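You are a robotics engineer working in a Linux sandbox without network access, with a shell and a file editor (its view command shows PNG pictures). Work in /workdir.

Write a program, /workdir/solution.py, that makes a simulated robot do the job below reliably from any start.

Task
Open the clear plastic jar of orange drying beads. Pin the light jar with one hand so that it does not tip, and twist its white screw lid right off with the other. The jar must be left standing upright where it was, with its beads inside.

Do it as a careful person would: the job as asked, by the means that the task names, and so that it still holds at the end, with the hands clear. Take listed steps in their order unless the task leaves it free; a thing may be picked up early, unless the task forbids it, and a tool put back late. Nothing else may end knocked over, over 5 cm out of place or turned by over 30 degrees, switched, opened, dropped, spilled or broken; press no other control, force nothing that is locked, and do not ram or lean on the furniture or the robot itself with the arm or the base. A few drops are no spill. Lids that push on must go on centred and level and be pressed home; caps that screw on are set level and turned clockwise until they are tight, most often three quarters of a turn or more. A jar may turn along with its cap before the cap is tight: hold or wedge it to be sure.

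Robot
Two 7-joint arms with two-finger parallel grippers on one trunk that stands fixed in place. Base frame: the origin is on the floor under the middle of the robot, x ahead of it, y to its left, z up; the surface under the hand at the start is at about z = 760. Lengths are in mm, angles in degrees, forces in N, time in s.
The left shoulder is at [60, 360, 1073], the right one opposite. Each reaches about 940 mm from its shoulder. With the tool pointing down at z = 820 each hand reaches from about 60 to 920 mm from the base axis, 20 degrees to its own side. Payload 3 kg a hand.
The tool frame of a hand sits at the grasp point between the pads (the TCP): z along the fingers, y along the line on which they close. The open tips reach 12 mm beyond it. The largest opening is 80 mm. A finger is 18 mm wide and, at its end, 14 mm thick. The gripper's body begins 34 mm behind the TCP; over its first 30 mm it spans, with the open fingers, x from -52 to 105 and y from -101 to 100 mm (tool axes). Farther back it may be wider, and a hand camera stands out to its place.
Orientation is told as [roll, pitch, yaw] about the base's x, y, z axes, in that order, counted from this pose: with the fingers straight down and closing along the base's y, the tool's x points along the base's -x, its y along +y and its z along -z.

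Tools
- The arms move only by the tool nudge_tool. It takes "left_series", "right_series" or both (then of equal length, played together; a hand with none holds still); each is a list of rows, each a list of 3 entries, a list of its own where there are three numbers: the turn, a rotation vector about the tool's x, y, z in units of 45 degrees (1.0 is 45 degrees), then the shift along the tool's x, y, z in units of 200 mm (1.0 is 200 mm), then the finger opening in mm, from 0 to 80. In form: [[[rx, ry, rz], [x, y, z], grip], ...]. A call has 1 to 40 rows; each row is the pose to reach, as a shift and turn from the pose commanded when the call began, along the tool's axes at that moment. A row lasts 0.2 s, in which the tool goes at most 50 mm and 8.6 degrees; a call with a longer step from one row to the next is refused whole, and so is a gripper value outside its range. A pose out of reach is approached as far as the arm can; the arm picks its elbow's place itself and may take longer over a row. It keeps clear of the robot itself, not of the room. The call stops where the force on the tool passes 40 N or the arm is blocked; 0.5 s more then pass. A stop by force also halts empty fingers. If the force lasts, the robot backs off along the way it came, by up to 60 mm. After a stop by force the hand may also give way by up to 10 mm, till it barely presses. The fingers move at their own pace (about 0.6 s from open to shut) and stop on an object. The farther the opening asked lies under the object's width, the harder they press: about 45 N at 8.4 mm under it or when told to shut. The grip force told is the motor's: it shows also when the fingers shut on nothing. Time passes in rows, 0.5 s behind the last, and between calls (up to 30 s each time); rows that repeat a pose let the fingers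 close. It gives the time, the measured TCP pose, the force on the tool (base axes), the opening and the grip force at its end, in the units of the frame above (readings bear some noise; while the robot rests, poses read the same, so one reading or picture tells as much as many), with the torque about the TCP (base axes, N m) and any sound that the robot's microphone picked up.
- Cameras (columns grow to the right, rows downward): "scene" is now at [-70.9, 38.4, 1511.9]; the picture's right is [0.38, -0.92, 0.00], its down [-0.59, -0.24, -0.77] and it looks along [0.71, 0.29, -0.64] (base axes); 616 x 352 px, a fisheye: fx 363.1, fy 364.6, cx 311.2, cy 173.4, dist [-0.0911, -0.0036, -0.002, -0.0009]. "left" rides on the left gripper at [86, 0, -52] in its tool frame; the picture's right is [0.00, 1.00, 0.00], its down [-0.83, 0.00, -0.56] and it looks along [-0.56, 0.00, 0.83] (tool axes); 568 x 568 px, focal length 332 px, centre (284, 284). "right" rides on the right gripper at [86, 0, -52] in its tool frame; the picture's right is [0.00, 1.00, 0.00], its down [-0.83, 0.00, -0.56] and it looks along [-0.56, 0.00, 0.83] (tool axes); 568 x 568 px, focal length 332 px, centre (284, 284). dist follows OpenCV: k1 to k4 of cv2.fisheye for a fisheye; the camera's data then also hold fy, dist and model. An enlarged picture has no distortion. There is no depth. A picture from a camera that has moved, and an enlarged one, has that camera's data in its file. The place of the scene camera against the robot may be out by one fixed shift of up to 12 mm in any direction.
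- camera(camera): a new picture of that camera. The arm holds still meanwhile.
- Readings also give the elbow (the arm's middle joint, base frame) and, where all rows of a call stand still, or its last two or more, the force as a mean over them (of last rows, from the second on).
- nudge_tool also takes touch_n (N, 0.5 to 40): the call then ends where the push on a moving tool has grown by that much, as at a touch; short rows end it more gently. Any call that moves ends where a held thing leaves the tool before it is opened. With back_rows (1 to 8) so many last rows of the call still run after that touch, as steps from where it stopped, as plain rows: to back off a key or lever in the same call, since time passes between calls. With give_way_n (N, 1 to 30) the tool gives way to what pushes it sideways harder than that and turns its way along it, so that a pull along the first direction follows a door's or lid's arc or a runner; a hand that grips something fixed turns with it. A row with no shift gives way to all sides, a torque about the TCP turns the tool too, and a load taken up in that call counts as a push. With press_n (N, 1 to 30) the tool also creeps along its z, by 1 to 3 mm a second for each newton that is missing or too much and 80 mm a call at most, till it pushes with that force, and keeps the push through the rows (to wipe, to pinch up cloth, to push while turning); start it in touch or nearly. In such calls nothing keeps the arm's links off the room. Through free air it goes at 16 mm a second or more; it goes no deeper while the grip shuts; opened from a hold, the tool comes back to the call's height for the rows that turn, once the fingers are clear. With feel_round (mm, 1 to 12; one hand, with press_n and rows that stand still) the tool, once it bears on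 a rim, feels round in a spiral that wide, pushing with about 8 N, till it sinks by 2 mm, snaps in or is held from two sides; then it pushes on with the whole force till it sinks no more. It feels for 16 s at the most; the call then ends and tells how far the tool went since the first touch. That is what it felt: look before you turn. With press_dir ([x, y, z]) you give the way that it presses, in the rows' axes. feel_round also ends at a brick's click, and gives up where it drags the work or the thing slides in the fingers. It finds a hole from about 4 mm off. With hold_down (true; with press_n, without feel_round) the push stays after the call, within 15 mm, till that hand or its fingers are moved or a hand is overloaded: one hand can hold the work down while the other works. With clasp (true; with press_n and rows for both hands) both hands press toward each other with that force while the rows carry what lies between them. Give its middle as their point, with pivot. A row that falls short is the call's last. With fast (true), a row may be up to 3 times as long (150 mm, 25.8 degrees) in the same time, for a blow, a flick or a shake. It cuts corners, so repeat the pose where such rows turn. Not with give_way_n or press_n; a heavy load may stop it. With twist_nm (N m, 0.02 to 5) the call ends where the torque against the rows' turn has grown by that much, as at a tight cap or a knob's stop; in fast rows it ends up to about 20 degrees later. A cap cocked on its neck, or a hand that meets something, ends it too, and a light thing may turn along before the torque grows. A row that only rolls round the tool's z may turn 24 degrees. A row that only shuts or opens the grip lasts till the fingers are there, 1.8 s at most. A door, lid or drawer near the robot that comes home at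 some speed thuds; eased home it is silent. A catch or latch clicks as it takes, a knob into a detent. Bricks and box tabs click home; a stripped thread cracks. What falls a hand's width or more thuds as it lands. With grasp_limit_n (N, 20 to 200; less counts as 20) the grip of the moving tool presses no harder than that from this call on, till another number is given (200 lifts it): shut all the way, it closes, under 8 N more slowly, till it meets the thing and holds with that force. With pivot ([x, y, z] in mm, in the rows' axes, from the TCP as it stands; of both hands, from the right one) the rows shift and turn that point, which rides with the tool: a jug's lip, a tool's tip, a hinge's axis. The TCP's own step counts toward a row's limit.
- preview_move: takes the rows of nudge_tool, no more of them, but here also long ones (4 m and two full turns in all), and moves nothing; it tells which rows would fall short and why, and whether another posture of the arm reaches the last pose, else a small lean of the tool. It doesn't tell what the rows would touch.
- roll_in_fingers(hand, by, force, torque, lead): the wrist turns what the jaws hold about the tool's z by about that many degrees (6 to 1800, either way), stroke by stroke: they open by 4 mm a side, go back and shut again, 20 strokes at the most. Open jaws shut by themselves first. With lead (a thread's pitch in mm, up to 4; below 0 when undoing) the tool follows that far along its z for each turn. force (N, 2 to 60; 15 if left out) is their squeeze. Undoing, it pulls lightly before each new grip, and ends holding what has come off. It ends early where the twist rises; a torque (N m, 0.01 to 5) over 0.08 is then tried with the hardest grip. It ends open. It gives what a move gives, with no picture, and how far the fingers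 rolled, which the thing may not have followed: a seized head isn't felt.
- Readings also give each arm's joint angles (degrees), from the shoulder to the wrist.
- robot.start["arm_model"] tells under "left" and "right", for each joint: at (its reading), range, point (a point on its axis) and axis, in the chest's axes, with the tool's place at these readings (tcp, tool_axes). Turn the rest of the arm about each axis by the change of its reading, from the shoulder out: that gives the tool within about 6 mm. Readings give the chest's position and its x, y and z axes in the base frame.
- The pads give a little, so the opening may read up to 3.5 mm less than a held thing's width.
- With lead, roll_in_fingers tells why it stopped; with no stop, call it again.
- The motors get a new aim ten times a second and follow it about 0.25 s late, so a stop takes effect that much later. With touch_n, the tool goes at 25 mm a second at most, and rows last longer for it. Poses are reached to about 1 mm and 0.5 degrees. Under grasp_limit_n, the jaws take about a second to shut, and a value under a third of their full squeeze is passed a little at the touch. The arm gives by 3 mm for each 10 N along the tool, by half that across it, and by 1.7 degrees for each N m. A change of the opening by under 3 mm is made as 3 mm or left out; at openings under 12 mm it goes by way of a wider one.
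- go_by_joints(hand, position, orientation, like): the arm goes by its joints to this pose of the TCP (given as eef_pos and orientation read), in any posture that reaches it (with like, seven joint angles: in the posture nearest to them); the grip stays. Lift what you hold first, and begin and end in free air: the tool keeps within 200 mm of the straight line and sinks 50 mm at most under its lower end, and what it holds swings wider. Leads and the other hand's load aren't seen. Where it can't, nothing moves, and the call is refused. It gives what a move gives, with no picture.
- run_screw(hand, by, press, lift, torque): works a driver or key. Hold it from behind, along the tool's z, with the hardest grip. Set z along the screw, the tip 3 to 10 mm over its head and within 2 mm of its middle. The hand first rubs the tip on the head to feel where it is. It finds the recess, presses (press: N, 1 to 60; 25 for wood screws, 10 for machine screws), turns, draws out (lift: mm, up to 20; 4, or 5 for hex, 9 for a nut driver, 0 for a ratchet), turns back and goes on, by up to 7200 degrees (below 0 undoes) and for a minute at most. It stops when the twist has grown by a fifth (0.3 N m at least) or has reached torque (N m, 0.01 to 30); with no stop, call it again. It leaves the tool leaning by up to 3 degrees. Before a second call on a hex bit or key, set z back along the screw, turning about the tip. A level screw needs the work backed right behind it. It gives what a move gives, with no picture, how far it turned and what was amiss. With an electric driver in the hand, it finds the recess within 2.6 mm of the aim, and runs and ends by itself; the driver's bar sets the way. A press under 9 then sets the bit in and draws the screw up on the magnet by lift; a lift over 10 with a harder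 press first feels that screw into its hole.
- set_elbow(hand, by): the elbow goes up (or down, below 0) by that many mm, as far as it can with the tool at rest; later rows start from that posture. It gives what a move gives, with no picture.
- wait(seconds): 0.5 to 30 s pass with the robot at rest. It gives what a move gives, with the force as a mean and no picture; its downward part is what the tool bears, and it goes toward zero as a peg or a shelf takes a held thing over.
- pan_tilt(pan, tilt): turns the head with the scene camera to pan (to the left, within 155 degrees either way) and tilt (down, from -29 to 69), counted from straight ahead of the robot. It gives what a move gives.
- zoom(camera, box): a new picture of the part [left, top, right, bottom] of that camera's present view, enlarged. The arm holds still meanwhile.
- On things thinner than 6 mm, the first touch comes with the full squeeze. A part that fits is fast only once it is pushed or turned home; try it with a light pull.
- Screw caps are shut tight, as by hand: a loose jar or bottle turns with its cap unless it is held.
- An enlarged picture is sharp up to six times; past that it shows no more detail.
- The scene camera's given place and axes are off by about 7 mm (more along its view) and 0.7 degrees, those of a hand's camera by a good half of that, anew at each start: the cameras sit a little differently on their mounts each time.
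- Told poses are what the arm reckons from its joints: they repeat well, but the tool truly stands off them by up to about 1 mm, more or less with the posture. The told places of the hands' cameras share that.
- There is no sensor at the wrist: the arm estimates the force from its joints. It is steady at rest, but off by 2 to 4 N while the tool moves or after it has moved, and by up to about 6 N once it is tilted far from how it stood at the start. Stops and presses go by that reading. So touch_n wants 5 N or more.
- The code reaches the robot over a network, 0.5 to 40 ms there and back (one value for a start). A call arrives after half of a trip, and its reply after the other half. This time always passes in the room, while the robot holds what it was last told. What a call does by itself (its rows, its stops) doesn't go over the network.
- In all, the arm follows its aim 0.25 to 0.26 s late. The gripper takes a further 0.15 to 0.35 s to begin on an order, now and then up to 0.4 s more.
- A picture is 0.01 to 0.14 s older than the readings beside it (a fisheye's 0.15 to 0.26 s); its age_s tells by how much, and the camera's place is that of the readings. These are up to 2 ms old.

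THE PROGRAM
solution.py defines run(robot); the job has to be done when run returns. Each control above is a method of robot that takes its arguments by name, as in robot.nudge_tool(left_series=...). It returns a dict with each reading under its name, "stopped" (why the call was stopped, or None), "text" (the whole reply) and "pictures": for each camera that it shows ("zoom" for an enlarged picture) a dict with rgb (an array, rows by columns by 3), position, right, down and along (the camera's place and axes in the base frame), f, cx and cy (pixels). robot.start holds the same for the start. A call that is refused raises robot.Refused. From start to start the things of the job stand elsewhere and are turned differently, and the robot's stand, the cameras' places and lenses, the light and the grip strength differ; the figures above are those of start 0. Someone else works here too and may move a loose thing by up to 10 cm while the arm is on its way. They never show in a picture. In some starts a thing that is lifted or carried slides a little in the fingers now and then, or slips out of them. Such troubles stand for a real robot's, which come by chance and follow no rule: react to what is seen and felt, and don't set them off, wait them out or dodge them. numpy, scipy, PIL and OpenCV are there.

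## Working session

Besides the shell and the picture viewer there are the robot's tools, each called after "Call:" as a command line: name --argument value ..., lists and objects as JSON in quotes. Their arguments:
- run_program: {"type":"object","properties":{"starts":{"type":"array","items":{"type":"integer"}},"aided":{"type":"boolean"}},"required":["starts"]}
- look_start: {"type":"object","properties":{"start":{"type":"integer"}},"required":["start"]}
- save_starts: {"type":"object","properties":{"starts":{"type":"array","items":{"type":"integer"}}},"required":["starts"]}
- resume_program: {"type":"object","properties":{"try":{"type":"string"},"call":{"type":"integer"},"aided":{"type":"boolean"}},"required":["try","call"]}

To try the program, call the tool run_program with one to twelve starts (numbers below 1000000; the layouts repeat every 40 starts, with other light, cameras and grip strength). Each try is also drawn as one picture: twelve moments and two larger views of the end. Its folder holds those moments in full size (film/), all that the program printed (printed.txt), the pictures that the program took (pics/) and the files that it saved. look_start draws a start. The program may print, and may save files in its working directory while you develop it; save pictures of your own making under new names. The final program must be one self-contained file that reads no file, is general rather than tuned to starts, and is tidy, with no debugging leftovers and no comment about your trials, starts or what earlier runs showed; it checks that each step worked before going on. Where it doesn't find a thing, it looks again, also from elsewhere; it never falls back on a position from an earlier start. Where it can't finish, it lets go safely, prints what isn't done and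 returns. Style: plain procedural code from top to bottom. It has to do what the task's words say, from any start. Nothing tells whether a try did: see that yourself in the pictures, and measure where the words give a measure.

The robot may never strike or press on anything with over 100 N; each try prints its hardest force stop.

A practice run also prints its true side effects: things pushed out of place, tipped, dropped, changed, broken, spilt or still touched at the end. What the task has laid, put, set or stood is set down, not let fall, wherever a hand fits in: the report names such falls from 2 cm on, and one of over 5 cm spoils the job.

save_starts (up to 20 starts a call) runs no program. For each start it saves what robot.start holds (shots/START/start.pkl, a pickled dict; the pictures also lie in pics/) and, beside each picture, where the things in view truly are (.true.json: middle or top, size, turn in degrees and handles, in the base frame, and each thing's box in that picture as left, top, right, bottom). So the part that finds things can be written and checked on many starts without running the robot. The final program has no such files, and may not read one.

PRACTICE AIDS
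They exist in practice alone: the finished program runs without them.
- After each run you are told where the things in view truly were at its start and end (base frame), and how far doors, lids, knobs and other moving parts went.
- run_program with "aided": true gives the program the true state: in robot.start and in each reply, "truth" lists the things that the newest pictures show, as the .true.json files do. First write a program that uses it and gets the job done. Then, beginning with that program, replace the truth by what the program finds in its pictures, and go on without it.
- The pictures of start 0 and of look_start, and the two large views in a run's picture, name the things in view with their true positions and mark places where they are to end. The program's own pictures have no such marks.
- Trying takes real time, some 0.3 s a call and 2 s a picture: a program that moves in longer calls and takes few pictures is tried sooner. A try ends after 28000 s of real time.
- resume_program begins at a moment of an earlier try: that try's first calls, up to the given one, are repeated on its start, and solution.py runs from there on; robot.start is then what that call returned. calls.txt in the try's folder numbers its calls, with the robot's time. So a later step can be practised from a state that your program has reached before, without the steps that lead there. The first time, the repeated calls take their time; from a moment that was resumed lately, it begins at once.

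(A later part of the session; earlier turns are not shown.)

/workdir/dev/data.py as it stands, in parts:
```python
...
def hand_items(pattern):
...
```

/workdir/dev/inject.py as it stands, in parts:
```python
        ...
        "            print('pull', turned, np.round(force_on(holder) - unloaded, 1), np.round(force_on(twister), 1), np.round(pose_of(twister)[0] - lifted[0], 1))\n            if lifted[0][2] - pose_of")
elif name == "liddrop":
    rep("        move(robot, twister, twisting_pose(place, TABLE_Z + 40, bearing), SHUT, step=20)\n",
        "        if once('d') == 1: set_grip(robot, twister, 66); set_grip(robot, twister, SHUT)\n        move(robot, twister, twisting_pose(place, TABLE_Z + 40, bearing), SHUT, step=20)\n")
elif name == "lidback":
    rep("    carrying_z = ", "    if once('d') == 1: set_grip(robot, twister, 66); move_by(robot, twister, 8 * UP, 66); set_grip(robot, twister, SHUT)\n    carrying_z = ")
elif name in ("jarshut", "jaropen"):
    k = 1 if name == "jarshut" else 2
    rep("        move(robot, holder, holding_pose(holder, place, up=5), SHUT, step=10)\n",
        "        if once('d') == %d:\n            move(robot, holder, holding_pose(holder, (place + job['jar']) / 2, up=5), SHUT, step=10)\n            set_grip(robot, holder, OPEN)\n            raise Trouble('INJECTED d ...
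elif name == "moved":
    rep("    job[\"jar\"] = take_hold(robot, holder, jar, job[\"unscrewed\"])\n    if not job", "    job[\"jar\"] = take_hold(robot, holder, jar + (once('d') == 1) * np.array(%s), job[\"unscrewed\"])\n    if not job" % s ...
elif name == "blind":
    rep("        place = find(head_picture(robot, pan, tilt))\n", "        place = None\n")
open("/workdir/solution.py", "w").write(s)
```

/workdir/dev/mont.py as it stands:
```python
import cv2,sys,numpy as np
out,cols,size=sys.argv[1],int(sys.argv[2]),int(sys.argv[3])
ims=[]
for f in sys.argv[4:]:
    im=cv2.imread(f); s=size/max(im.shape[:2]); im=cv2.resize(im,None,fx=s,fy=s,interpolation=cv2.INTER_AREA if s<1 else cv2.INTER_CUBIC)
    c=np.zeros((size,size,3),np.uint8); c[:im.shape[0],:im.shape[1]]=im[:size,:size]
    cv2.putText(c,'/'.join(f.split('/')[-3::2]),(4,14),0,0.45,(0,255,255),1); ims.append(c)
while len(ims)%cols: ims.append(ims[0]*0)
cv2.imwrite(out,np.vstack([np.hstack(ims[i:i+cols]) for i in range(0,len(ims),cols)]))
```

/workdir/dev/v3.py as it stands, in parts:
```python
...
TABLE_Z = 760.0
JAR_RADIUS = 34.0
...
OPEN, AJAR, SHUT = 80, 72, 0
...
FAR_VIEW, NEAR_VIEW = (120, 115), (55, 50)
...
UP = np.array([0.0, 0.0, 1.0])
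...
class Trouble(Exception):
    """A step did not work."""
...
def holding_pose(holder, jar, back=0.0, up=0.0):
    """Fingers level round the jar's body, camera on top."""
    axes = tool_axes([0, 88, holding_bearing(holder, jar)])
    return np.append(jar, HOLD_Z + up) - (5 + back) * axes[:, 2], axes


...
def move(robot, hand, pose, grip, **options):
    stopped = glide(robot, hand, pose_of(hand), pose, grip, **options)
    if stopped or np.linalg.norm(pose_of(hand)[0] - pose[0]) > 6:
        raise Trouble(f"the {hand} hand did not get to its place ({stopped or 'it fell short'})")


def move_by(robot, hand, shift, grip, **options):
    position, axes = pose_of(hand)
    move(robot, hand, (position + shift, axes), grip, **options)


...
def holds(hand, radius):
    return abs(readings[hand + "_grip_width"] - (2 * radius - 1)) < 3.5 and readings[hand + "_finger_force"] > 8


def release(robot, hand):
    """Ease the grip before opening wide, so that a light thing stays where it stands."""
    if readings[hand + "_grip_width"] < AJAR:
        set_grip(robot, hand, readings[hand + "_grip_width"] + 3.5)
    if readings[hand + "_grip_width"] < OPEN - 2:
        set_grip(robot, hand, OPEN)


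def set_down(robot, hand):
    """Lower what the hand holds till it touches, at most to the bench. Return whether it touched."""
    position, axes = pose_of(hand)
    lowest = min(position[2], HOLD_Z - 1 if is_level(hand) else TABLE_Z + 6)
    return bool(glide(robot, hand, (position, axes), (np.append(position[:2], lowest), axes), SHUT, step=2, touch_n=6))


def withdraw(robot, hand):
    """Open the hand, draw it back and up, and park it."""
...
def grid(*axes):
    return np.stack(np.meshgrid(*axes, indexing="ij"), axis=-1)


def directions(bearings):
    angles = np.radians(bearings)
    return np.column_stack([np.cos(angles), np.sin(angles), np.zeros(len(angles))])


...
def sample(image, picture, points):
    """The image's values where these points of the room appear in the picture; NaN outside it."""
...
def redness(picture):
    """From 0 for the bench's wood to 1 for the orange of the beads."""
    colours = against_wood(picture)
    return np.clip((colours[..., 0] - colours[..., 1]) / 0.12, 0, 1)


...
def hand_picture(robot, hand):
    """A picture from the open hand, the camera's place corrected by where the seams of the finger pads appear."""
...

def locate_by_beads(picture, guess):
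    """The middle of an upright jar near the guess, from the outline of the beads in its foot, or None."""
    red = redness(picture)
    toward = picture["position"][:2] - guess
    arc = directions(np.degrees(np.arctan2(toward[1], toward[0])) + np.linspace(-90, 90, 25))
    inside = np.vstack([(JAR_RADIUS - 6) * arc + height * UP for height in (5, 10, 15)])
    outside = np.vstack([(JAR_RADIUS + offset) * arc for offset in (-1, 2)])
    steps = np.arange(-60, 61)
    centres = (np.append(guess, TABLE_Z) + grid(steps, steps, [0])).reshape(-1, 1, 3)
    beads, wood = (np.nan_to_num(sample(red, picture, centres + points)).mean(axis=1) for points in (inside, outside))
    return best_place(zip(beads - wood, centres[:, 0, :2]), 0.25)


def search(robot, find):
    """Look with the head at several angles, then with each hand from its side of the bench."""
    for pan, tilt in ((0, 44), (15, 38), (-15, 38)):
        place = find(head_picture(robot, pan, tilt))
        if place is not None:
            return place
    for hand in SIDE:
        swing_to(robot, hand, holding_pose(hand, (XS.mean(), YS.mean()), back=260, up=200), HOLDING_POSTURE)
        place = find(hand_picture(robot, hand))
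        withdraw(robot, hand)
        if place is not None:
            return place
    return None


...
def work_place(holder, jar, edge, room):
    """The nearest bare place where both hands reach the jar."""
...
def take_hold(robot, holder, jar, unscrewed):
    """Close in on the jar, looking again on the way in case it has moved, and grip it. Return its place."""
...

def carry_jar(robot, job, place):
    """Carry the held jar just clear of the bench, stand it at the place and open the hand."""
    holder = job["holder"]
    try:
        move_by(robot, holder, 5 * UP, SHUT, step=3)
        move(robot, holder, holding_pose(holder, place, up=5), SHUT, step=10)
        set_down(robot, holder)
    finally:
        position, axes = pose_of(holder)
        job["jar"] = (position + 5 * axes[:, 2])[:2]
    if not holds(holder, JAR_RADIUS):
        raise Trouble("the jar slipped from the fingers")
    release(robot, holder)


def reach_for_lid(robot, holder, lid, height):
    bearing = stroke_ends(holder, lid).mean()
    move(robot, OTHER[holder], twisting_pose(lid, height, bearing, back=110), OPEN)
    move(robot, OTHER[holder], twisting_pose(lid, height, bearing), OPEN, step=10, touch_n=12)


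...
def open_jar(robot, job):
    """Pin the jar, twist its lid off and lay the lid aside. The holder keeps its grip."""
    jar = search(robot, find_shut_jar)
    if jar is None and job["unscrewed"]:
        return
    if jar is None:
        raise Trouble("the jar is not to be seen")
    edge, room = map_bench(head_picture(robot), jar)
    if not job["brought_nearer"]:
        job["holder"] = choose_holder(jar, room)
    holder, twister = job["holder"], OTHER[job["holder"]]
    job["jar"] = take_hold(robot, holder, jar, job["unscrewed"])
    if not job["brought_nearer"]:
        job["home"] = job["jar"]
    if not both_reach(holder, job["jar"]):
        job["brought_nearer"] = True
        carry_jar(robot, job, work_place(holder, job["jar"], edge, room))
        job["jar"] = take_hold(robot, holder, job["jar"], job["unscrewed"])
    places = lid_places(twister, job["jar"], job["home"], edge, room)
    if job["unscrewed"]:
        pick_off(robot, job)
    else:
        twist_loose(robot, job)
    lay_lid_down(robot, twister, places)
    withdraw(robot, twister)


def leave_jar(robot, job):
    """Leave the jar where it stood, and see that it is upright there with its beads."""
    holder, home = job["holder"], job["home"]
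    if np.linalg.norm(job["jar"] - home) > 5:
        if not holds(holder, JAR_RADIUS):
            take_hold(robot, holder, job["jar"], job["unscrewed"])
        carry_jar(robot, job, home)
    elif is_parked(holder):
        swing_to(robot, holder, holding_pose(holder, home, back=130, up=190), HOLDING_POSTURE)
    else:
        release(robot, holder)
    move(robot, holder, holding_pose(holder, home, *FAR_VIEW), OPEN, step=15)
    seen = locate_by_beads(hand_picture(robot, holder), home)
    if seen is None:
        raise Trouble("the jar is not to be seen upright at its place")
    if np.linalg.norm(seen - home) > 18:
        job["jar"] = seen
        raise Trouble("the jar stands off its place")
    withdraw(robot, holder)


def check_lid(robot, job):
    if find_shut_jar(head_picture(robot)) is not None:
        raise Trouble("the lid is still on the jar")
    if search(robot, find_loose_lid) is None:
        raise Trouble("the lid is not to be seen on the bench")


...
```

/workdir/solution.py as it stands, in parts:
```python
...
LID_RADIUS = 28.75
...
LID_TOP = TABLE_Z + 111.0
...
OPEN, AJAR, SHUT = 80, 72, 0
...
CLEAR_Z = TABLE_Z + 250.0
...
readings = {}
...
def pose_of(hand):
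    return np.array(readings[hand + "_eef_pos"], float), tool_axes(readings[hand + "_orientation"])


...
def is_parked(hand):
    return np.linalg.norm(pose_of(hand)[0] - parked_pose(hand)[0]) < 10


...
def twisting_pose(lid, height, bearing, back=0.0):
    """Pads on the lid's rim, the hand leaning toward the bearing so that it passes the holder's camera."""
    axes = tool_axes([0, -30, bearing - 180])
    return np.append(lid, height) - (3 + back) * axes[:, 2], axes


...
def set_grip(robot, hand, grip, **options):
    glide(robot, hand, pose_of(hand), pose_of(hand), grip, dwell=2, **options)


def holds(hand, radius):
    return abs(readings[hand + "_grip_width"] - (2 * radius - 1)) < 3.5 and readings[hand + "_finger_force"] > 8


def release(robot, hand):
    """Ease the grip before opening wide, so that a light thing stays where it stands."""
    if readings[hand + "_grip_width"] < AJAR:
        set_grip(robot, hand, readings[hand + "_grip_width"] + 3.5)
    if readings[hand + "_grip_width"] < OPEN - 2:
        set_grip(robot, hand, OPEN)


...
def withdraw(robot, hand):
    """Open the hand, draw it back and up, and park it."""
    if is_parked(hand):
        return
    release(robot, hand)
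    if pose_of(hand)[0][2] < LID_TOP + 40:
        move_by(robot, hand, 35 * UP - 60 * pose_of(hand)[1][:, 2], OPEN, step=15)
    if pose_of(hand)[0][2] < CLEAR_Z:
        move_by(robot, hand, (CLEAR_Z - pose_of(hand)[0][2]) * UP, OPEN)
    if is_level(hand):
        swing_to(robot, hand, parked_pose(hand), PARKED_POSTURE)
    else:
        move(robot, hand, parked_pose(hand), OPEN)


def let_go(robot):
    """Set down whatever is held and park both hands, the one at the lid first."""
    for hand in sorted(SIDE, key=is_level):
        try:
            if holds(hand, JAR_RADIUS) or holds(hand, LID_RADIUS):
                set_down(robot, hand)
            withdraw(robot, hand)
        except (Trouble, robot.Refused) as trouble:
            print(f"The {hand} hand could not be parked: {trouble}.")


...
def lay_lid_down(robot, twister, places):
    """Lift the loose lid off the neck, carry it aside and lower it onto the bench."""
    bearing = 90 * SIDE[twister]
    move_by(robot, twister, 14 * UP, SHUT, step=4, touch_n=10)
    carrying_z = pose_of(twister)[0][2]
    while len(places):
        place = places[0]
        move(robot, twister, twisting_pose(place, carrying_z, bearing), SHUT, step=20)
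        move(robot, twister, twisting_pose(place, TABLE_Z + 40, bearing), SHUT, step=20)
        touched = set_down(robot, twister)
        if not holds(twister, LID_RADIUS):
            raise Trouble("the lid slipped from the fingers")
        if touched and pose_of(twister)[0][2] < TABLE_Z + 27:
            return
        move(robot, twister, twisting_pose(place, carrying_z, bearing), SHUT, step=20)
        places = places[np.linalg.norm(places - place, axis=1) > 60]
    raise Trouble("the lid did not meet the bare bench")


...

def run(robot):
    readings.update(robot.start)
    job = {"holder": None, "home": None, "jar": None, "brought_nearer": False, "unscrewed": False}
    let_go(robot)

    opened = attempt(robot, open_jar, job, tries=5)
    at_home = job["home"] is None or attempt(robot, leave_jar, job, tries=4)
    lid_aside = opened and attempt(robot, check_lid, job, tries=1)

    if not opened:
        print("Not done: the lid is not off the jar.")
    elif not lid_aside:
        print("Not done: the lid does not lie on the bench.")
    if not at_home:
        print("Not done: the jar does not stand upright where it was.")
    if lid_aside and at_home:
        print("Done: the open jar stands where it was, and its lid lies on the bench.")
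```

```bash
cd /workdir; cp dev/v3.py dev/v4.py; python3 - <<'EOF'
p='/workdir/dev/v4.py'
s=open(p).read()
def rep(a,b,n=1):
    global s
    assert s.count(a)==n,(a,s.count(a))
    s=s.replace(a,b)
i=s.index("def locate_by_beads("); j=s.index("def search(")
s=s[:i]+'''def locate_by_beads(picture, guess, reach=80):
    """The middle of an upright jar within reach of the guess, from the outline of the beads in its foot, or None."""
    red = redness(picture)
    for span in (reach, 20):
        toward = picture["position"][:2] - guess
        arc = directions(np.degrees(np.arctan2(toward[1], toward[0])) + np.linspace(-90, 90, 25))
        inside = np.vstack([(JAR_RADIUS - 6) * arc + height * UP for height in (5, 10, 15)])
        outside = np.vstack([(JAR_RADIUS + offset) * arc for offset in (-1, 2)])
        steps = np.linspace(-span, span, 81)
        centres = (np.append(guess, TABLE_Z) + grid(steps, steps, [0])).reshape(-1, 1, 3)
        beads, wood = (np.nan_to_num(sample(red, picture, centres + part)).mean(axis=1) for part in (inside, outside))
        guess = centres[np.argmax(beads - wood), 0, :2]
    return guess if np.max(beads - wood) > 0.25 else None


'''+s[j:]
i=s.index("def carry_jar("); j=s.index("def reach_for_lid(")
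s=s[:i]+'''def carry_jar(robot, holder, place):
    """Carry the held jar just clear of the bench and stand it at the place."""
    move_by(robot, holder, 5 * UP, SHUT, step=3)
    move(robot, holder, holding_pose(holder, place, up=5), SHUT, step=10)
    set_down(robot, holder)
    if not holds(holder, JAR_RADIUS):
        raise Trouble("the jar slipped from the fingers")


'''+s[j:]
rep('''        carry_jar(robot, job, work_place(holder, job["jar"], edge, room))
        job["jar"] = take_hold(robot, holder, job["jar"], job["unscrewed"])
''','''        place = work_place(holder, job["jar"], edge, room)
        carry_jar(robot, holder, place)
        release(robot, holder)
        job["jar"] = take_hold(robot, holder, place, job["unscrewed"])
''')
i=s.index("def leave_jar("); j=s.index("def check_lid(")
s=s[:i]+'''def leave_jar(robot, job):
    """Leave the jar where it stood, and see that it is upright there with its beads."""
    holder, home = job["holder"], job["home"]
    if not holds(holder, JAR_RADIUS):
        jar = search(robot, lambda picture: locate_by_beads(picture, home, reach=240))
        if jar is None:
            raise Trouble("the jar is not to be seen upright")
        job["jar"] = take_hold(robot, holder, jar, job["unscrewed"])
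    if np.linalg.norm(job["jar"] - home) > 5:
        carry_jar(robot, holder, home)
    release(robot, holder)
    move(robot, holder, holding_pose(holder, home, *FAR_VIEW), OPEN, step=15)
    seen = locate_by_beads(hand_picture(robot, holder), home)
    if seen is None or np.linalg.norm(seen - home) > 18:
        raise Trouble("the jar is not to be seen upright at its place")
    withdraw(robot, holder)


'''+s[j:]
open(p,'w').write(s)
EOF
cat > dev/t10.py <<'EOF'
import sys,glob,importlib.util,numpy as np
sys.path.insert(0,'/workdir/dev'); import data
sp=importlib.util.spec_from_file_location('v','/workdir/dev/v4.py'); v=importlib.util.module_from_spec(sp); sp.loader.exec_module(v)
def scores(p,guess,span):
    red=v.redness(p); t=p['position'][:2]-guess
    arc=v.directions(np.degrees(np.arctan2(t[1],t[0]))+np.linspace(-90,90,25))
    ins=np.vstack([(34-6)*arc+h*v.UP for h in (5,10,15)]); out=np.vstack([(34+o)*arc for o in (-1,2)])
    st=np.linspace(-span,span,81); c=(np.append(guess,760)+v.grid(st,st,[0])).reshape(-1,1,3)
    b,w=(np.nan_to_num(v.sample(red,p,c+q)).mean(1) for q in (ins,out)); return b-w,c[:,0,:2]
rng=np.random.default_rng(0)
R={'head':[],'hand':[]}
for d in sorted(sum((glob.glob('/workdir/runs/%s_start*'%k) for k in ('008','009','010','011','013','025','028')),[])):
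    s=int(d.split('start')[1]); T=data.TRUTH[s%40]
    if s==53: continue
    zs=sorted(glob.glob(d+'/pics/*zoom.png')); hs=sorted(glob.glob(d+'/pics/*t.png'))
    for kind,f,reach,off in (('head',zs[-1],240,150),('hand',hs[-1],80,55)):
        p=data.pic(f); g=T+rng.uniform(-1,1,2)*off
        e=v.locate_by_beads(p,g,reach); sc,c=scores(p,g,reach)
        near=np.linalg.norm(c-T,axis=1)<75
        R[kind].append((s,np.inf if e is None else np.linalg.norm(e-T),sc[near].max(),sc[~near].max()))
for k,r in R.items():
    r=np.array(r); print(k,len(r),'err',np.round(np.percentile(r[:,1],[50,90,100]),1),'true',np.round(np.percentile(r[:,2],[0,10,50]),2),'false',np.round(np.percentile(r[:,3],[50,90,100]),2))
    print([ (int(a),round(b),round(c,2),round(d,2)) for a,b,c,d in r.tolist() if np.isfinite(b) and b>50], r[~np.isfinite(r[:,1])].tolist())
EOF
python3 dev/t10.py
```

```text
head 56 err [16.6 31.3 83.5] true [0.08 0.65 0.73] false [0.33 0.38 0.4 ]
[(65, 83, 0.08, 0.37)] []
hand 56 err [ 6.3 11.1  nan] true [0.   0.64 0.73] false [0.06 0.13 0.26]
[] [[65.0, inf, 0.0, 0.017557986080646515]]
```

```bash
cd /workdir; ls runs/011_start65/pics | grep png | tr '\n' ' '; sed -i "s/'011',//" dev/t10.py; cat >> dev/t10.py <<'EOF'
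    print('lowest true', [(int(a),round(c,2),round(d,2)) for a,b,c,d in r[np.argsort(r[:,2])][:5].tolist()], 'min margin', (r[:,2]-r[:,3]).min().round(2))
EOF
python3 dev/t10.py
```

```text
020_right.png 021_left.png 022_zoom.png head 55 err [16.2 28.7 49.2] true [0.6  0.63 0.72] false [0.32 0.38 0.42]
[] []
lowest true [(80, 0.6, 0.17), (54, 0.62, 0.33), (2004, 0.62, 0.42), (0, 0.62, 0.22), (58, 0.62, 0.14)] min margin 0.2
hand 55 err [ 6.3 10.7 12.5] true [0.6  0.64 0.73] false [0.07 0.13 0.32]
[] []
lowest true [(44, 0.6, 0.12), (51, 0.6, 0.24), (50, 0.62, 0.13), (2004, 0.63, 0.09), (2010, 0.63, 0.32)] min margin 0.31
```

```bash
cd /workdir; cat > dev/t11.py <<'EOF'
import sys,glob,importlib.util,numpy as np
sys.path.insert(0,'/workdir/dev'); import data
src=open('/workdir/dev/t10.py').read(); exec(src[:src.index('rng=')])
rng=np.random.default_rng(0); R={}
for s,kind,p,T,f in data.hand_items(['008_*','009_*','010_*']):
    if kind.endswith('2'): continue
    g=T+rng.uniform(-1,1,2)*50
    e=v.locate_by_beads(p,g); sc,c=scores(p,e if e is not None else T,20)
    R.setdefault(kind,[]).append((s,np.inf if e is None else np.linalg.norm(e-T),sc.max()))
for k,r in R.items():
    r=np.array(r); print(k,len(r),'err',np.round(np.percentile(r[:,1],[50,90,100]),1),'score',np.round(np.sort(r[:,2])[:5],2))
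EOF
python3 dev/t11.py
```

```text
look 26 err [3.3 5.  6.9] score [0.52 0.53 0.55 0.6  0.62]
near 25 err [2.1 4.  4.1] score [0.35 0.4  0.41 0.46 0.47]
open 25 err [2.9 6.  8.5] score [0.63 0.65 0.65 0.67 0.69]
```

```bash
cd /workdir; python3 - <<'EOF'
p='/workdir/dev/v4.py'
s=open(p).read()
def rep(a,b,n=1):
    global s
    assert s.count(a)==n,(a,s.count(a))
    s=s.replace(a,b)
rep("def locate_by_beads(picture, guess, reach=80):","def locate_by_beads(picture, guess, reach=80, least=0.25):")
rep("np.max(beads - wood) > 0.25 else","np.max(beads - wood) > least else")
rep("reach=240))","reach=240, least=0.5))")
open(p,'w').write(s)
p='/workdir/dev/inject.py'
s=open(p).read()
s=s.replace("(place + job['jar']) / 2","(place + pose_of(holder)[0][:2]) / 2")
open(p,'w').write(s)
EOF
awk 'length>120' dev/v4.py; python3 dev/inject.py dev/v4.py jaropen && diff dev/v4.py solution.py | tail -4
```

```text
Traceback (most recent call last):
  File "/workdir/dev/inject.py", line 21, in <module>
    rep("        move(robot, holder, holding_pose(holder, place, up=5), SHUT, step=10)\n",
    ~~~^^^^^^^^^^^^^^^^^^^^^^^^^^^^^^^^^^^^^^^^^^^^^^^^^^^^^^^^^^^^^^^^^^^^^^^^^^^^^^^^^^^
  File "/workdir/dev/inject.py", line 7, in rep
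    assert s.count(a) == 1, (a, s.count(a))
           ^^^^^^^^^^^^^^^
AssertionError: ('        move(robot, holder, holding_pose(holder, place, up=5), SHUT, step=10)\n', 0)
```

Call:
run_program --starts '[81,2011]'

```text
start 81: the program ran to its end; ended at 129 s after 72 calls; force stops 0; side effects: none; picture: runs/029_start81/film.png
truly, at the start (base frame, mm): desiccant jar middle [810.0, -58.0, 814.0], turned -40.0 degrees; lid middle [810.0, -58.0, 864.0], turned -40.0 degrees
truly, at the end (base frame, mm): desiccant jar middle [811.0, -57.0, 814.0], turned -40.0 degrees
truly, parts that move: left hot end fan turns from 0 (shut) to 360 (open) degrees: 0 at the start, 0 to 0 on the way, 0 at the end; left print head slides from 0 (shut) to 290 (open) mm: 0 at the start, 0 to 0 on the way, 0 at the end; white feed release lever turns from 0 (shut) to 18 (open) degrees: -0 at the start, -0 to -0 on the way, -0 at the end; white feed tension screw turns from -1440 (shut) to 1080 (open) degrees: 0 at the start, 0 to 0 on the way, 0 at the end; printer start button slides from 0 (shut) to 2 (open) mm: -0 at the start, -0 to -0 on the way, -0 at the end; menu knob turns from 0 (shut) to 280 (open) degrees: 0 at the start, 0 to 0 on the way, 0 at the end; front left levelling wheel turns from -1080 (shut) to 1080 (open) degrees: 0 at the start, 0 to 0 on the way, 0 at the end; light bar switch turns from -13 (shut) to 13 (open) degrees: 13 at the start, 13 to 13 on the way, 13 at the end
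Done: the open jar stands where it was, and its lid lies on the bench.

start 2011: the program ran to its end; ended at 134 s after 73 calls; force stops 0; side effects: none; picture: runs/029_start2011/film.png
truly, at the start (base frame, mm): desiccant jar middle [749.0, 252.0, 814.0], turned 166.0 degrees; lid middle [749.0, 252.0, 864.0], turned 166.0 degrees; printed bracket middle [845.0, 90.0, 778.0], turned -66.0 degrees; left hot end fan middle [926.0, -200.0, 970.0], turned to 0.0 degrees (shut 0.0, open 360.0); test cube middle [860.0, 160.0, 770.0], turned -56.0 degrees
truly, at the end (base frame, mm): desiccant jar middle [747.0, 252.0, 814.0], turned 160.0 degrees
truly, parts that move: left hot end fan turns from 0 (shut) to 360 (open) degrees: 0 at the start, 0 to 0 on the way, 0 at the end; dryer dial turns from 0 (shut) to 120 (open) degrees: 0 at the start, 0 to 0 on the way, 0 at the end; dryer start key slides from 0 (shut) to 2 (open) mm: -0 at the start, -0 to -0 on the way, -0 at the end; spool scale tare button slides from 0 (shut) to 2 (open) mm: -0 at the start, -0 to -0 on the way, -0 at the end; dryer lid turns from 0 (shut) to 128 (open) degrees: -0 at the start, -0 to -0 on the way, -0 at the end; printer start button slides from 0 (shut) to 2 (open) mm: -0 at the start, -0 to -0 on the way, -0 at the end; menu knob turns from 0 (shut) to 280 (open) degrees: 0 at the start, 0 to 0 on the way, 0 at the end; left print head slides from 0 (shut) to 290 (open) mm: 0 at the start, 0 to 0 on the way, 0 at the end
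Done: the open jar stands where it was, and its lid lies on the bench.
```

```bash
cd /workdir; python3 dev/inject.py dev/v4.py liddrop && diff dev/v4.py solution.py | tail -1
```

```text
>         if once('d') == 1: set_grip(robot, twister, 66); set_grip(robot, twister, SHUT)
```

Call:
run_program --starts '[81,97]'

```text
start 81: the program ran to its end; ended at 191 s after 111 calls; force stops 1, the hardest at 175 N; side effects: none; picture: runs/030_start81/film.png
truly, at the start (base frame, mm): desiccant jar middle [810.0, -58.0, 814.0], turned -40.0 degrees; lid middle [810.0, -58.0, 864.0], turned -40.0 degrees
truly, at the end (base frame, mm): desiccant jar middle [808.0, -59.0, 814.0], turned -43.0 degrees
truly, parts that move: left hot end fan turns from 0 (shut) to 360 (open) degrees: 0 at the start, 0 to 0 on the way, 0 at the end; left print head slides from 0 (shut) to 290 (open) mm: 0 at the start, 0 to 0 on the way, 0 at the end; white feed release lever turns from 0 (shut) to 18 (open) degrees: -0 at the start, -0 to -0 on the way, -0 at the end; white feed tension screw turns from -1440 (shut) to 1080 (open) degrees: 0 at the start, 0 to 0 on the way, 0 at the end; printer start button slides from 0 (shut) to 2 (open) mm: -0 at the start, -0 to -0 on the way, -0 at the end; menu knob turns from 0 (shut) to 280 (open) degrees: 0 at the start, 0 to 0 on the way, 0 at the end; front left levelling wheel turns from -1080 (shut) to 1080 (open) degrees: 0 at the start, 0 to 0 on the way, 0 at the end; light bar switch turns from -13 (shut) to 13 (open) degrees: 13 at the start, 13 to 13 on the way, 13 at the end
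Letting go: the lid slipped from the fingers.
Letting go: the lid is not to be seen on the bench.
Not done: the lid does not lie on the bench.

start 97: the program ran to its end; ended at 148 s after 87 calls; force stops 0; side effects: none; picture: runs/030_start97/film.png
truly, at the start (base frame, mm): desiccant jar middle [741.0, -130.0, 814.0], turned 102.0 degrees; lid middle [741.0, -130.0, 864.0], turned 102.0 degrees
truly, at the end (base frame, mm): desiccant jar middle [738.0, -128.0, 814.0], turned 101.0 degrees; lid middle [723.0, -251.0, 767.0], turned 24.0 degrees; dryer dial middle [797.0, 359.0, 793.0], turned to 0.0 degrees (shut 0.0, open 120.0); dryer start key middle [802.0, 307.0, 793.0], slid to -0.0 (shut 0.0, open 2.0); spool scale tare button middle [794.0, 480.0, 779.0], slid to -0.0 (shut 0.0, open 2.0)
truly, parts that move: dryer dial turns from 0 (shut) to 120 (open) degrees: 0 at the start, 0 to 0 on the way, 0 at the end; spool scale tare button slides from 0 (shut) to 2 (open) mm: -0 at the start, -0 to -0 on the way, -0 at the end; dryer start key slides from 0 (shut) to 2 (open) mm: -0 at the start, -0 to -0 on the way, -0 at the end; left hot end fan turns from 0 (shut) to 360 (open) degrees: 0 at the start, 0 to 0 on the way, 0 at the end; white feed tension screw turns from -1440 (shut) to 1080 (open) degrees: 0 at the start, 0 to 0 on the way, 0 at the end; white feed release lever turns from 0 (shut) to 18 (open) degrees: -0 at the start, -0 to -0 on the way, -0 at the end; left print head slides from 0 (shut) to 290 (open) mm: 0 at the start, 0 to 0 on the way, 0 at the end; printer start button slides from 0 (shut) to 2 (open) mm: -0 at the start, -0 to -0 on the way, -0 at the end
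Letting go: the lid slipped from the fingers.
Done: the open jar stands where it was, and its lid lies on the bench.
```

```bash
cd /workdir; sed -n '53,111p' runs/030_start81/calls.txt | cut -c1-160 | tr '\n' ';'; echo; ls runs/030_start81/pics | grep png | tr '\n' ' '; ls runs/030_start81/film
```

```text
53 100.2 s nudge_tool;54 102.1 s nudge_tool;55 103.7 s nudge_tool;56 106.9 s nudge_tool;57 108.4 s nudge_tool;58 109.4 s nudge_tool;59 111.5 s nudge_tool;60 112.8 s nudge_tool;61 115.8 s nudge_tool;62 116.6 s nudge_tool;63 118.1 s nudge_tool;64 119.7 s nudge_tool;65 121.3 s nudge_tool;66 122.9 s nudge_tool;67 126.4 s go_by_joints;68 127.4 s pan_tilt;69 127.4 s zoom;70 128.7 s pan_tilt;71 128.7 s zoom;72 130.2 s pan_tilt;73 130.2 s zoom;74 133.5 s go_by_joints;75 133.6 s camera;76 136.9 s go_by_joints;77 140.1 s go_by_joints;78 140.2 s camera;79 143.5 s go_by_joints;80 144.7 s pan_tilt;81 144.7 s zoom;82 148.2 s go_by_joints;83 149.6 s nudge_tool;84 149.6 s camera;85 151.1 s nudge_tool;86 151.1 s camera;87 154.8 s nudge_tool;88 156.8 s nudge_tool;89 157.8 s nudge_tool;90 160.6 s nudge_tool;91 161.9 s nudge_tool;92 163.5 s nudge_tool;93 164.9 s nudge_tool;94 167.8 s nudge_tool;95 167.8 s camera;96 168.9 s nudge_tool;97 172.4 s go_by_joints;98 173.4 s pan_tilt;99 173.4 s zoom;100 174.6 s pan_tilt;101 174.6 s zoom;102 175.9 s pan_tilt;103 175.9 s zoom;104 177.4 s pan_tilt;105 177.4 s zoom;106 180.7 s go_by_joints;107 180.7 s camera;108 184.1 s go_by_joints;109 187.3 s go_by_joints;110 187.3 s camera;111 190.7 s go_by_joints;
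000_left.png 000_right.png 000_scene.png 005_zoom.png 007_zoom.png 011_right.png 013_right.png 024_right.png 027_right.png 089_zoom.png 091_zoom.png 093_zoom.png 096_left.png 099_right.png 103_zoom.png 106_right.png 108_right.png 119_right.png 124_zoom.png 126_zoom.png 128_zoom.png 130_zoom.png 132_left.png 136_right.png 00_0s.png
01_11s.png
02_30s.png
03_45s.png
04_63s.png
05_76s.png
06_94s.png
07_107s.png
08_126s.png
09_144s.png
10_172s.png
11_191s.png
```

View /workdir/runs/030_start81/film.png

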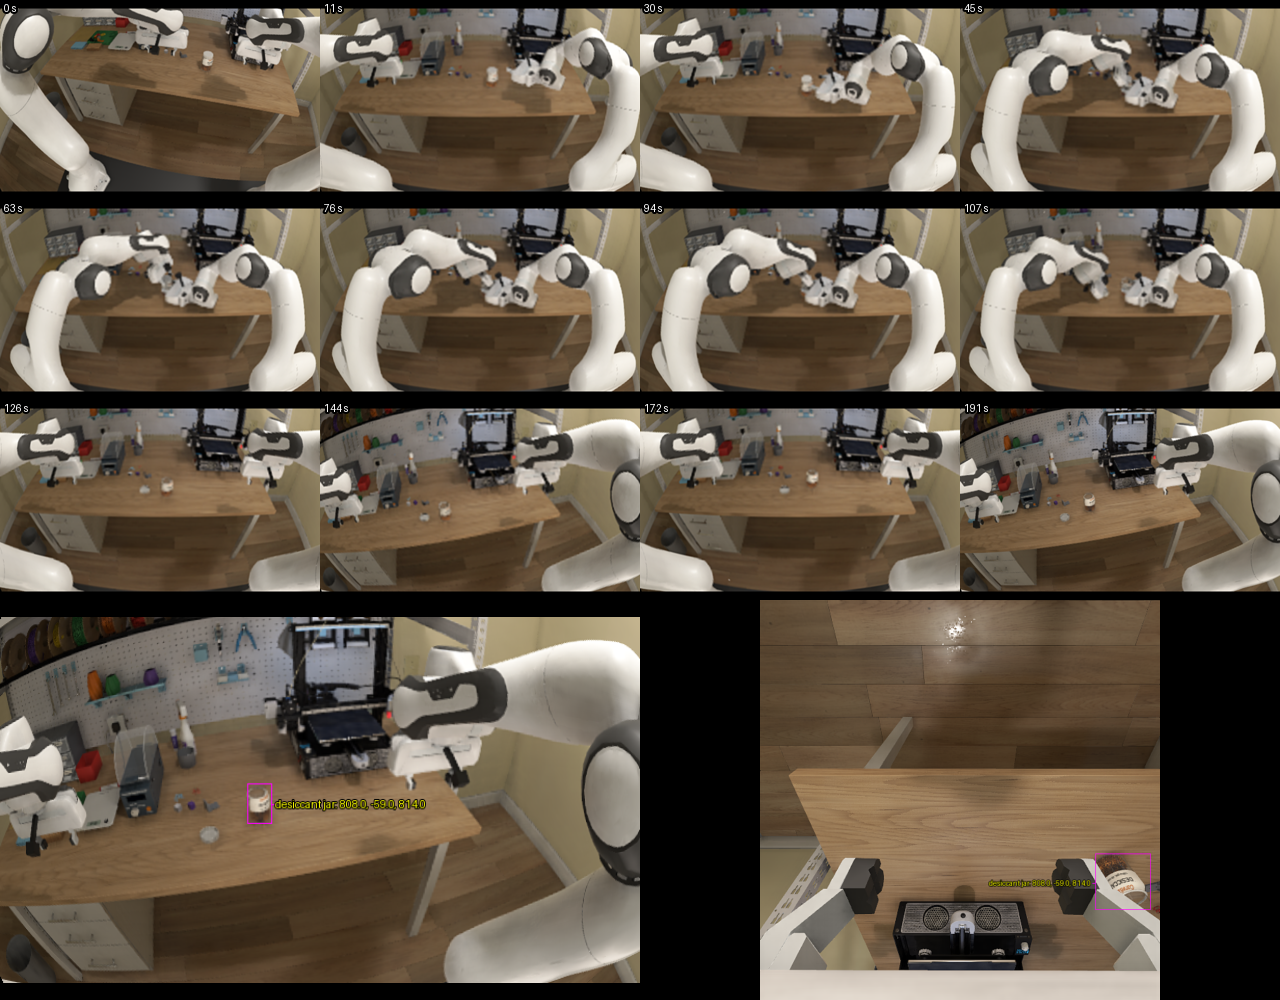

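```bash
cd /workdir; python3 - <<'EOF'
s=open('/workdir/dev/v4.py').read()
s=s[:s.index("def run(robot):")]+'''
def show(robot, tag):
    print(tag, readings["left_eef_pos"], readings["left_ft_force"], readings["left_grip_width"], readings["left_finger_force"], readings["stopped"])

def run(robot):
    readings.update(robot.start)
    show(robot, "start")
    robot.camera(camera="left")
    set_down(robot, "left")
    show(robot, "down")
    robot.camera(camera="left")
    set_grip(robot, "left", readings["left_grip_width"] + 3.5)
    show(robot, "ease")
    set_grip(robot, "left", OPEN)
    show(robot, "open")
    robot.camera(camera="left")
'''
open('/workdir/solution.py','w').write(s)
EOF
```

```text
(no output)
```

Call:
resume_program --try "030_start81" --call 56

```text
start 81: the program ran to its end; ended at 111 s after 6 calls; force stops 1, the hardest at 40 N; side effects: bead jar is still touched; picture: runs/031_start81/film.png
truly, at the start (base frame, mm): desiccant jar middle [810.0, -58.0, 814.0], turned -40.0 degrees; lid middle [810.0, -58.0, 864.0], turned -40.0 degrees
truly, at the end (base frame, mm): desiccant jar middle [731.0, -26.0, 814.0], turned -35.0 degrees; lid middle [760.0, 101.0, 768.0], turned 125.0 degrees; printed bracket middle [895.0, 90.0, 778.0], turned -66.0 degrees; test cube middle [910.0, 160.0, 770.0], turned -56.0 degrees; test cube middle [910.0, 208.0, 770.0], turned -39.0 degrees; failed print middle [990.0, 145.0, 767.0], turned -90.0 degrees; failed print middle [975.0, 210.0, 767.0], turned -90.0 degrees; light bar switch middle [992.0, -232.0, 803.0], turned to 13.0 degrees (shut -13.0, open 13.0); printer power switch middle [1032.0, -232.0, 803.0], turned to 13.0 degrees (shut -13.0, open 13.0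); filament dryer middle [1041.0, 340.0, 821.0], turned -90.0 degrees; left print head middle [1020.0, -200.0, 980.0], slid to 0.0 (shut 0.0, open 290.0); dryer lid middle [1052.0, 340.0, 949.0], turned to -0.0 degrees (shut 0.0, open 128.0)
truly, parts that move: left print head slides from 0 (shut) to 290 (open) mm: 0 at the start, 0 to 0 on the way, 0 at the end; printer start button slides from 0 (shut) to 2 (open) mm: -0 at the start, -0 to -0 on the way, -0 at the end; menu knob turns from 0 (shut) to 280 (open) degrees: 0 at the start, 0 to 0 on the way, 0 at the end; front left levelling wheel turns from -1080 (shut) to 1080 (open) degrees: 0 at the start, 0 to 0 on the way, 0 at the end; light bar switch turns from -13 (shut) to 13 (open) degrees: 13 at the start, 13 to 13 on the way, 13 at the end; printer gantry slides from -26 (shut) to 160 (open) mm: -0 at the start, -0 to -0 on the way, -0 at the end; print bed slides from -50 (shut) to 110 (open) mm: -0 at the start, -0 to -0 on the way, -0 at the end; front right levelling wheel turns from -1080 (shut) to 1080 (open) degrees: 0 at the start, 0 to 0 on the way, 0 at the end
start [730.9, 94.2, 783.2] [0.4, 1.5, 2.8] 0.0 25.3 stopped in row 13 (left hand): the force on the tool changed by as much as was asked; the commanded pose now lies on the row's line, as far along as the tool got
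down [730.8, 94.6, 781.9] [1.5, 1.4, 2.4] 0.0 25.1 stopped in row 4 (left hand): the force on the tool changed by as much as was asked; the commanded pose now lies on the row's line, as far along as the tool got
ease [730.0, 95.0, 781.8] [-1.0, 0.5, 1.9] 4.0 0.3 None
open [729.9, 95.6, 782.5] [0.5, 0.1, -2.0] 61.4 0.0 stopped in row 1 (left hand): the force on the tool passed its limit at 40 N (the readings are from after the stop); the commanded pose is now the measured one
```

```bash
cd /workdir; cp dev/v3.py solution.py; python3 dev/mont.py dev/m.png 4 380 $(ls runs/031_start81/pics/*left.png | tail -3) runs/030_start81/pics/124_zoom.png
```

```text
(no output)
```

View /workdir/dev/m.png

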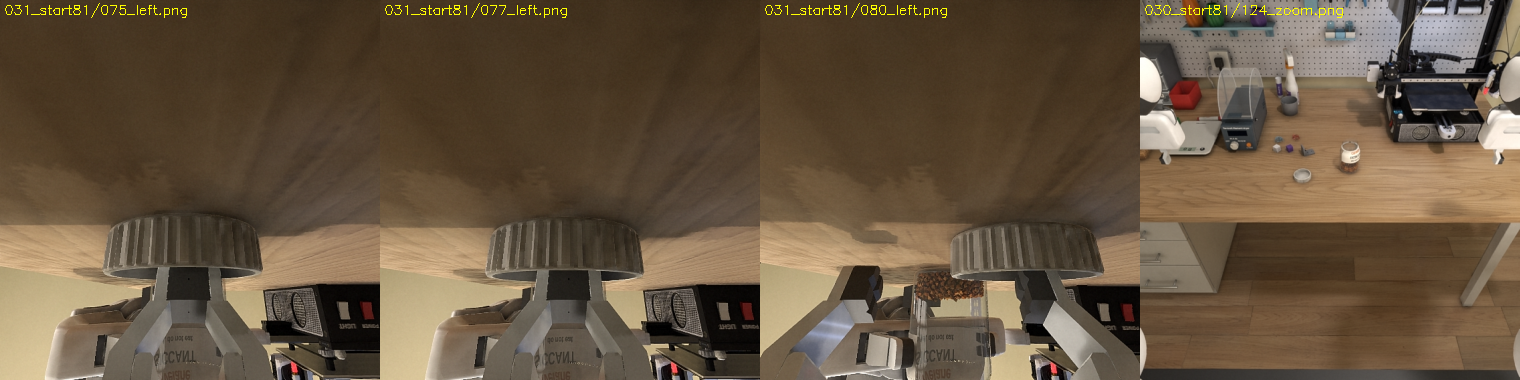

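```bash
cd /workdir; python3 - <<'EOF'
p='/workdir/dev/v4.py'
s=open(p).read()
def rep(a,b,n=1):
    global s
    assert s.count(a)==n,(a,s.count(a))
    s=s.replace(a,b)
rep('''def holds(hand, radius):
    return abs(readings[hand + "_grip_width"] - (2 * radius - 1)) < 3.5 and readings[hand + "_finger_force"] > 8
''','''def opening(hand):
    return readings[hand + "_grip_width"]


def is_loaded(hand):
    return opening(hand) > 5 and readings[hand + "_finger_force"] > 8


def holds(hand, radius):
    return is_loaded(hand) and abs(opening(hand) - (2 * radius - 1)) < 3.5
''')
rep('''    if readings[hand + "_grip_width"] < AJAR:
        set_grip(robot, hand, readings[hand + "_grip_width"] + 3.5)
    if readings[hand + "_grip_width"] < OPEN - 2:
''','''    if is_loaded(hand):
        set_grip(robot, hand, min(opening(hand) + 3.5, OPEN))
    if opening(hand) < OPEN - 2:
''')
rep('''    """Open the hand, draw it back and up, and park it."""
    if is_parked(hand):
        return
    release(robot, hand)
    if pose_of(hand)[0][2] < LID_TOP + 40:
        move_by(robot, hand, 35 * UP - 60 * pose_of(hand)[1][:, 2], OPEN, step=15)
    if pose_of(hand)[0][2] < CLEAR_Z:
        move_by(robot, hand, (CLEAR_Z - pose_of(hand)[0][2]) * UP, OPEN)
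''','''    """Open the hand, draw it back and up, and park it. Fingers that have shut on nothing open once they are clear."""
    if is_parked(hand):
        return
    grip = OPEN if opening(hand) > 5 else SHUT
    if grip == OPEN:
        release(robot, hand)
    if pose_of(hand)[0][2] < LID_TOP + 40:
        move_by(robot, hand, 35 * UP - 60 * pose_of(hand)[1][:, 2], grip, step=15)
    if pose_of(hand)[0][2] < CLEAR_Z:
        move_by(robot, hand, (CLEAR_Z - pose_of(hand)[0][2]) * UP, grip)
    release(robot, hand)
''')
rep('''            if holds(hand, JAR_RADIUS) or holds(hand, LID_RADIUS):
''','''            if is_loaded(hand):
''')
rep('''        move(robot, twister, twisting_pose(place, carrying_z, bearing), SHUT, step=20)
        move(robot, twister, twisting_pose(place, TABLE_Z + 40, bearing), SHUT, step=20)
        touched = set_down(robot, twister)
        if not holds(twister, LID_RADIUS):
            raise Trouble("the lid slipped from the fingers")
        if touched and pose_of(twister)[0][2] < TABLE_Z + 27:
''','''        for height in (carrying_z, TABLE_Z + 40):
            move(robot, twister, twisting_pose(place, height, bearing), SHUT, step=20)
            if not is_loaded(twister):
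                raise Trouble("the lid slipped from the fingers")
        if set_down(robot, twister) and pose_of(twister)[0][2] < TABLE_Z + 27:
''')
rep('''    set_down(robot, holder)
    if not holds(holder, JAR_RADIUS):
        raise Trouble("the jar slipped from the fingers")
''','''    if not holds(holder, JAR_RADIUS):
        raise Trouble("the jar slipped in the fingers")
    set_down(robot, holder)
''')
rep('print("Not done: the lid does not lie on the bench.")','print("Not done: the lid is not seen to lie on the bench.")')
open(p,'w').write(s)
p='/workdir/dev/inject.py'
s=open(p).read()
i=s.index('elif name == "liddrop"'); j=s.index('elif name == "lidback"')
s=s[:i]+'''elif name == "liddrop":
    rep("            if not is_loaded(twister):\\n",
        "            if once('d') == %s: set_grip(robot, twister, 66); set_grip(robot, twister, SHUT)\\n            if not is_loaded(twister):\\n" % sys.argv[3])
'''+s[j:]
i=s.index('elif name in ("jarshut"'); j=s.index('elif name == "moved"')
s=s[:i]+'''elif name in ("jarshut", "jaropen"):
    k = 1 if name == "jarshut" else 2
    rep("    move(robot, holder, holding_pose(holder, place, up=5), SHUT, step=10)\\n",
        "    if once('d') == %d:\\n        move(robot, holder, holding_pose(holder, (place + pose_of(holder)[0][:2]) / 2, up=5), SHUT, step=10)\\n        set_grip(robot, holder, OPEN)\\n        raise Trouble('INJECTED drop')\\n    move(robot, holder, holding_pose(holder, place, up=5), SHUT, step=10)\\n" % k)
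'''+s[j:]
open(p,'w').write(s)
EOF
awk 'length>120' dev/v4.py; for f in jaropen jarshut lidback; do python3 dev/inject.py dev/v4.py $f || echo FAIL; done; python3 dev/inject.py dev/v4.py liddrop 1 && diff dev/v4.py solution.py | tail -1
```

```text
>             if once('d') == 1: set_grip(robot, twister, 66); set_grip(robot, twister, SHUT)
```

Call:
run_program --starts '[81,97]'

```text
start 81: the program ran to its end; ended at 165 s after 98 calls; force stops 0; side effects: none; picture: runs/032_start81/film.png
truly, at the start (base frame, mm): desiccant jar middle [810.0, -58.0, 814.0], turned -40.0 degrees; lid middle [810.0, -58.0, 864.0], turned -40.0 degrees
truly, at the end (base frame, mm): desiccant jar middle [810.0, -56.0, 814.0], turned -44.0 degrees
truly, parts that move: left hot end fan turns from 0 (shut) to 360 (open) degrees: 0 at the start, 0 to 0 on the way, 0 at the end; left print head slides from 0 (shut) to 290 (open) mm: 0 at the start, 0 to 0 on the way, 0 at the end; white feed release lever turns from 0 (shut) to 18 (open) degrees: -0 at the start, -0 to -0 on the way, -0 at the end; white feed tension screw turns from -1440 (shut) to 1080 (open) degrees: 0 at the start, 0 to 0 on the way, 0 at the end; printer start button slides from 0 (shut) to 2 (open) mm: -0 at the start, -0 to -0 on the way, -0 at the end; menu knob turns from 0 (shut) to 280 (open) degrees: 0 at the start, 0 to 0 on the way, 0 at the end; front left levelling wheel turns from -1080 (shut) to 1080 (open) degrees: 0 at the start, 0 to 0 on the way, 0 at the end; light bar switch turns from -13 (shut) to 13 (open) degrees: 13 at the start, 13 to 13 on the way, 13 at the end
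Letting go: the lid slipped from the fingers.
Done: the open jar stands where it was, and its lid lies on the bench.

start 97: the program ran to its end; ended at 142 s after 84 calls; force stops 0; side effects: none; picture: runs/032_start97/film.png
truly, at the start (base frame, mm): desiccant jar middle [741.0, -130.0, 814.0], turned 102.0 degrees; lid middle [741.0, -130.0, 864.0], turned 102.0 degrees
truly, at the end (base frame, mm): desiccant jar middle [740.0, -129.0, 814.0], turned 101.0 degrees; lid middle [723.0, -250.0, 767.0], turned 23.0 degrees; dryer dial middle [797.0, 359.0, 793.0], turned to 0.0 degrees (shut 0.0, open 120.0); dryer start key middle [802.0, 307.0, 793.0], slid to -0.0 (shut 0.0, open 2.0); spool scale tare button middle [794.0, 480.0, 779.0], slid to -0.0 (shut 0.0, open 2.0)
truly, parts that move: dryer dial turns from 0 (shut) to 120 (open) degrees: 0 at the start, 0 to 0 on the way, 0 at the end; spool scale tare button slides from 0 (shut) to 2 (open) mm: -0 at the start, -0 to -0 on the way, -0 at the end; dryer start key slides from 0 (shut) to 2 (open) mm: -0 at the start, -0 to -0 on the way, -0 at the end; left hot end fan turns from 0 (shut) to 360 (open) degrees: 0 at the start, 0 to 0 on the way, 0 at the end; white feed tension screw turns from -1440 (shut) to 1080 (open) degrees: 0 at the start, 0 to 0 on the way, 0 at the end; white feed release lever turns from 0 (shut) to 18 (open) degrees: -0 at the start, -0 to -0 on the way, -0 at the end; left print head slides from 0 (shut) to 290 (open) mm: 0 at the start, 0 to 0 on the way, 0 at the end; printer start button slides from 0 (shut) to 2 (open) mm: -0 at the start, -0 to -0 on the way, -0 at the end
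Letting go: the lid slipped from the fingers.
Done: the open jar stands where it was, and its lid lies on the bench.
```

```bash
cd /workdir; python3 dev/inject.py dev/v4.py liddrop 2 && diff dev/v4.py solution.py | tail -1
```

```text
>             if once('d') == 2: set_grip(robot, twister, 66); set_grip(robot, twister, SHUT)
```

Call:
run_program --starts '[81]'

```text
start 81: the program ran to its end; ended at 165 s after 99 calls; force stops 0; side effects: none; picture: runs/033_start81/film.png
truly, at the start (base frame, mm): desiccant jar middle [810.0, -58.0, 814.0], turned -40.0 degrees; lid middle [810.0, -58.0, 864.0], turned -40.0 degrees
truly, at the end (base frame, mm): desiccant jar middle [810.0, -57.0, 814.0], turned -44.0 degrees
truly, parts that move: left hot end fan turns from 0 (shut) to 360 (open) degrees: 0 at the start, 0 to 0 on the way, 0 at the end; left print head slides from 0 (shut) to 290 (open) mm: 0 at the start, 0 to 0 on the way, 0 at the end; white feed release lever turns from 0 (shut) to 18 (open) degrees: -0 at the start, -0 to -0 on the way, -0 at the end; white feed tension screw turns from -1440 (shut) to 1080 (open) degrees: 0 at the start, 0 to 0 on the way, 0 at the end; printer start button slides from 0 (shut) to 2 (open) mm: -0 at the start, -0 to -0 on the way, -0 at the end; menu knob turns from 0 (shut) to 280 (open) degrees: 0 at the start, 0 to 0 on the way, 0 at the end; front left levelling wheel turns from -1080 (shut) to 1080 (open) degrees: 0 at the start, 0 to 0 on the way, 0 at the end; light bar switch turns from -13 (shut) to 13 (open) degrees: 13 at the start, 13 to 13 on the way, 13 at the end
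Letting go: the lid slipped from the fingers.
Done: the open jar stands where it was, and its lid lies on the bench.
```

```bash
cd /workdir; python3 dev/inject.py dev/v4.py jaropen && diff dev/v4.py solution.py | tail -1
```

```text
>         raise Trouble('INJECTED drop')
```

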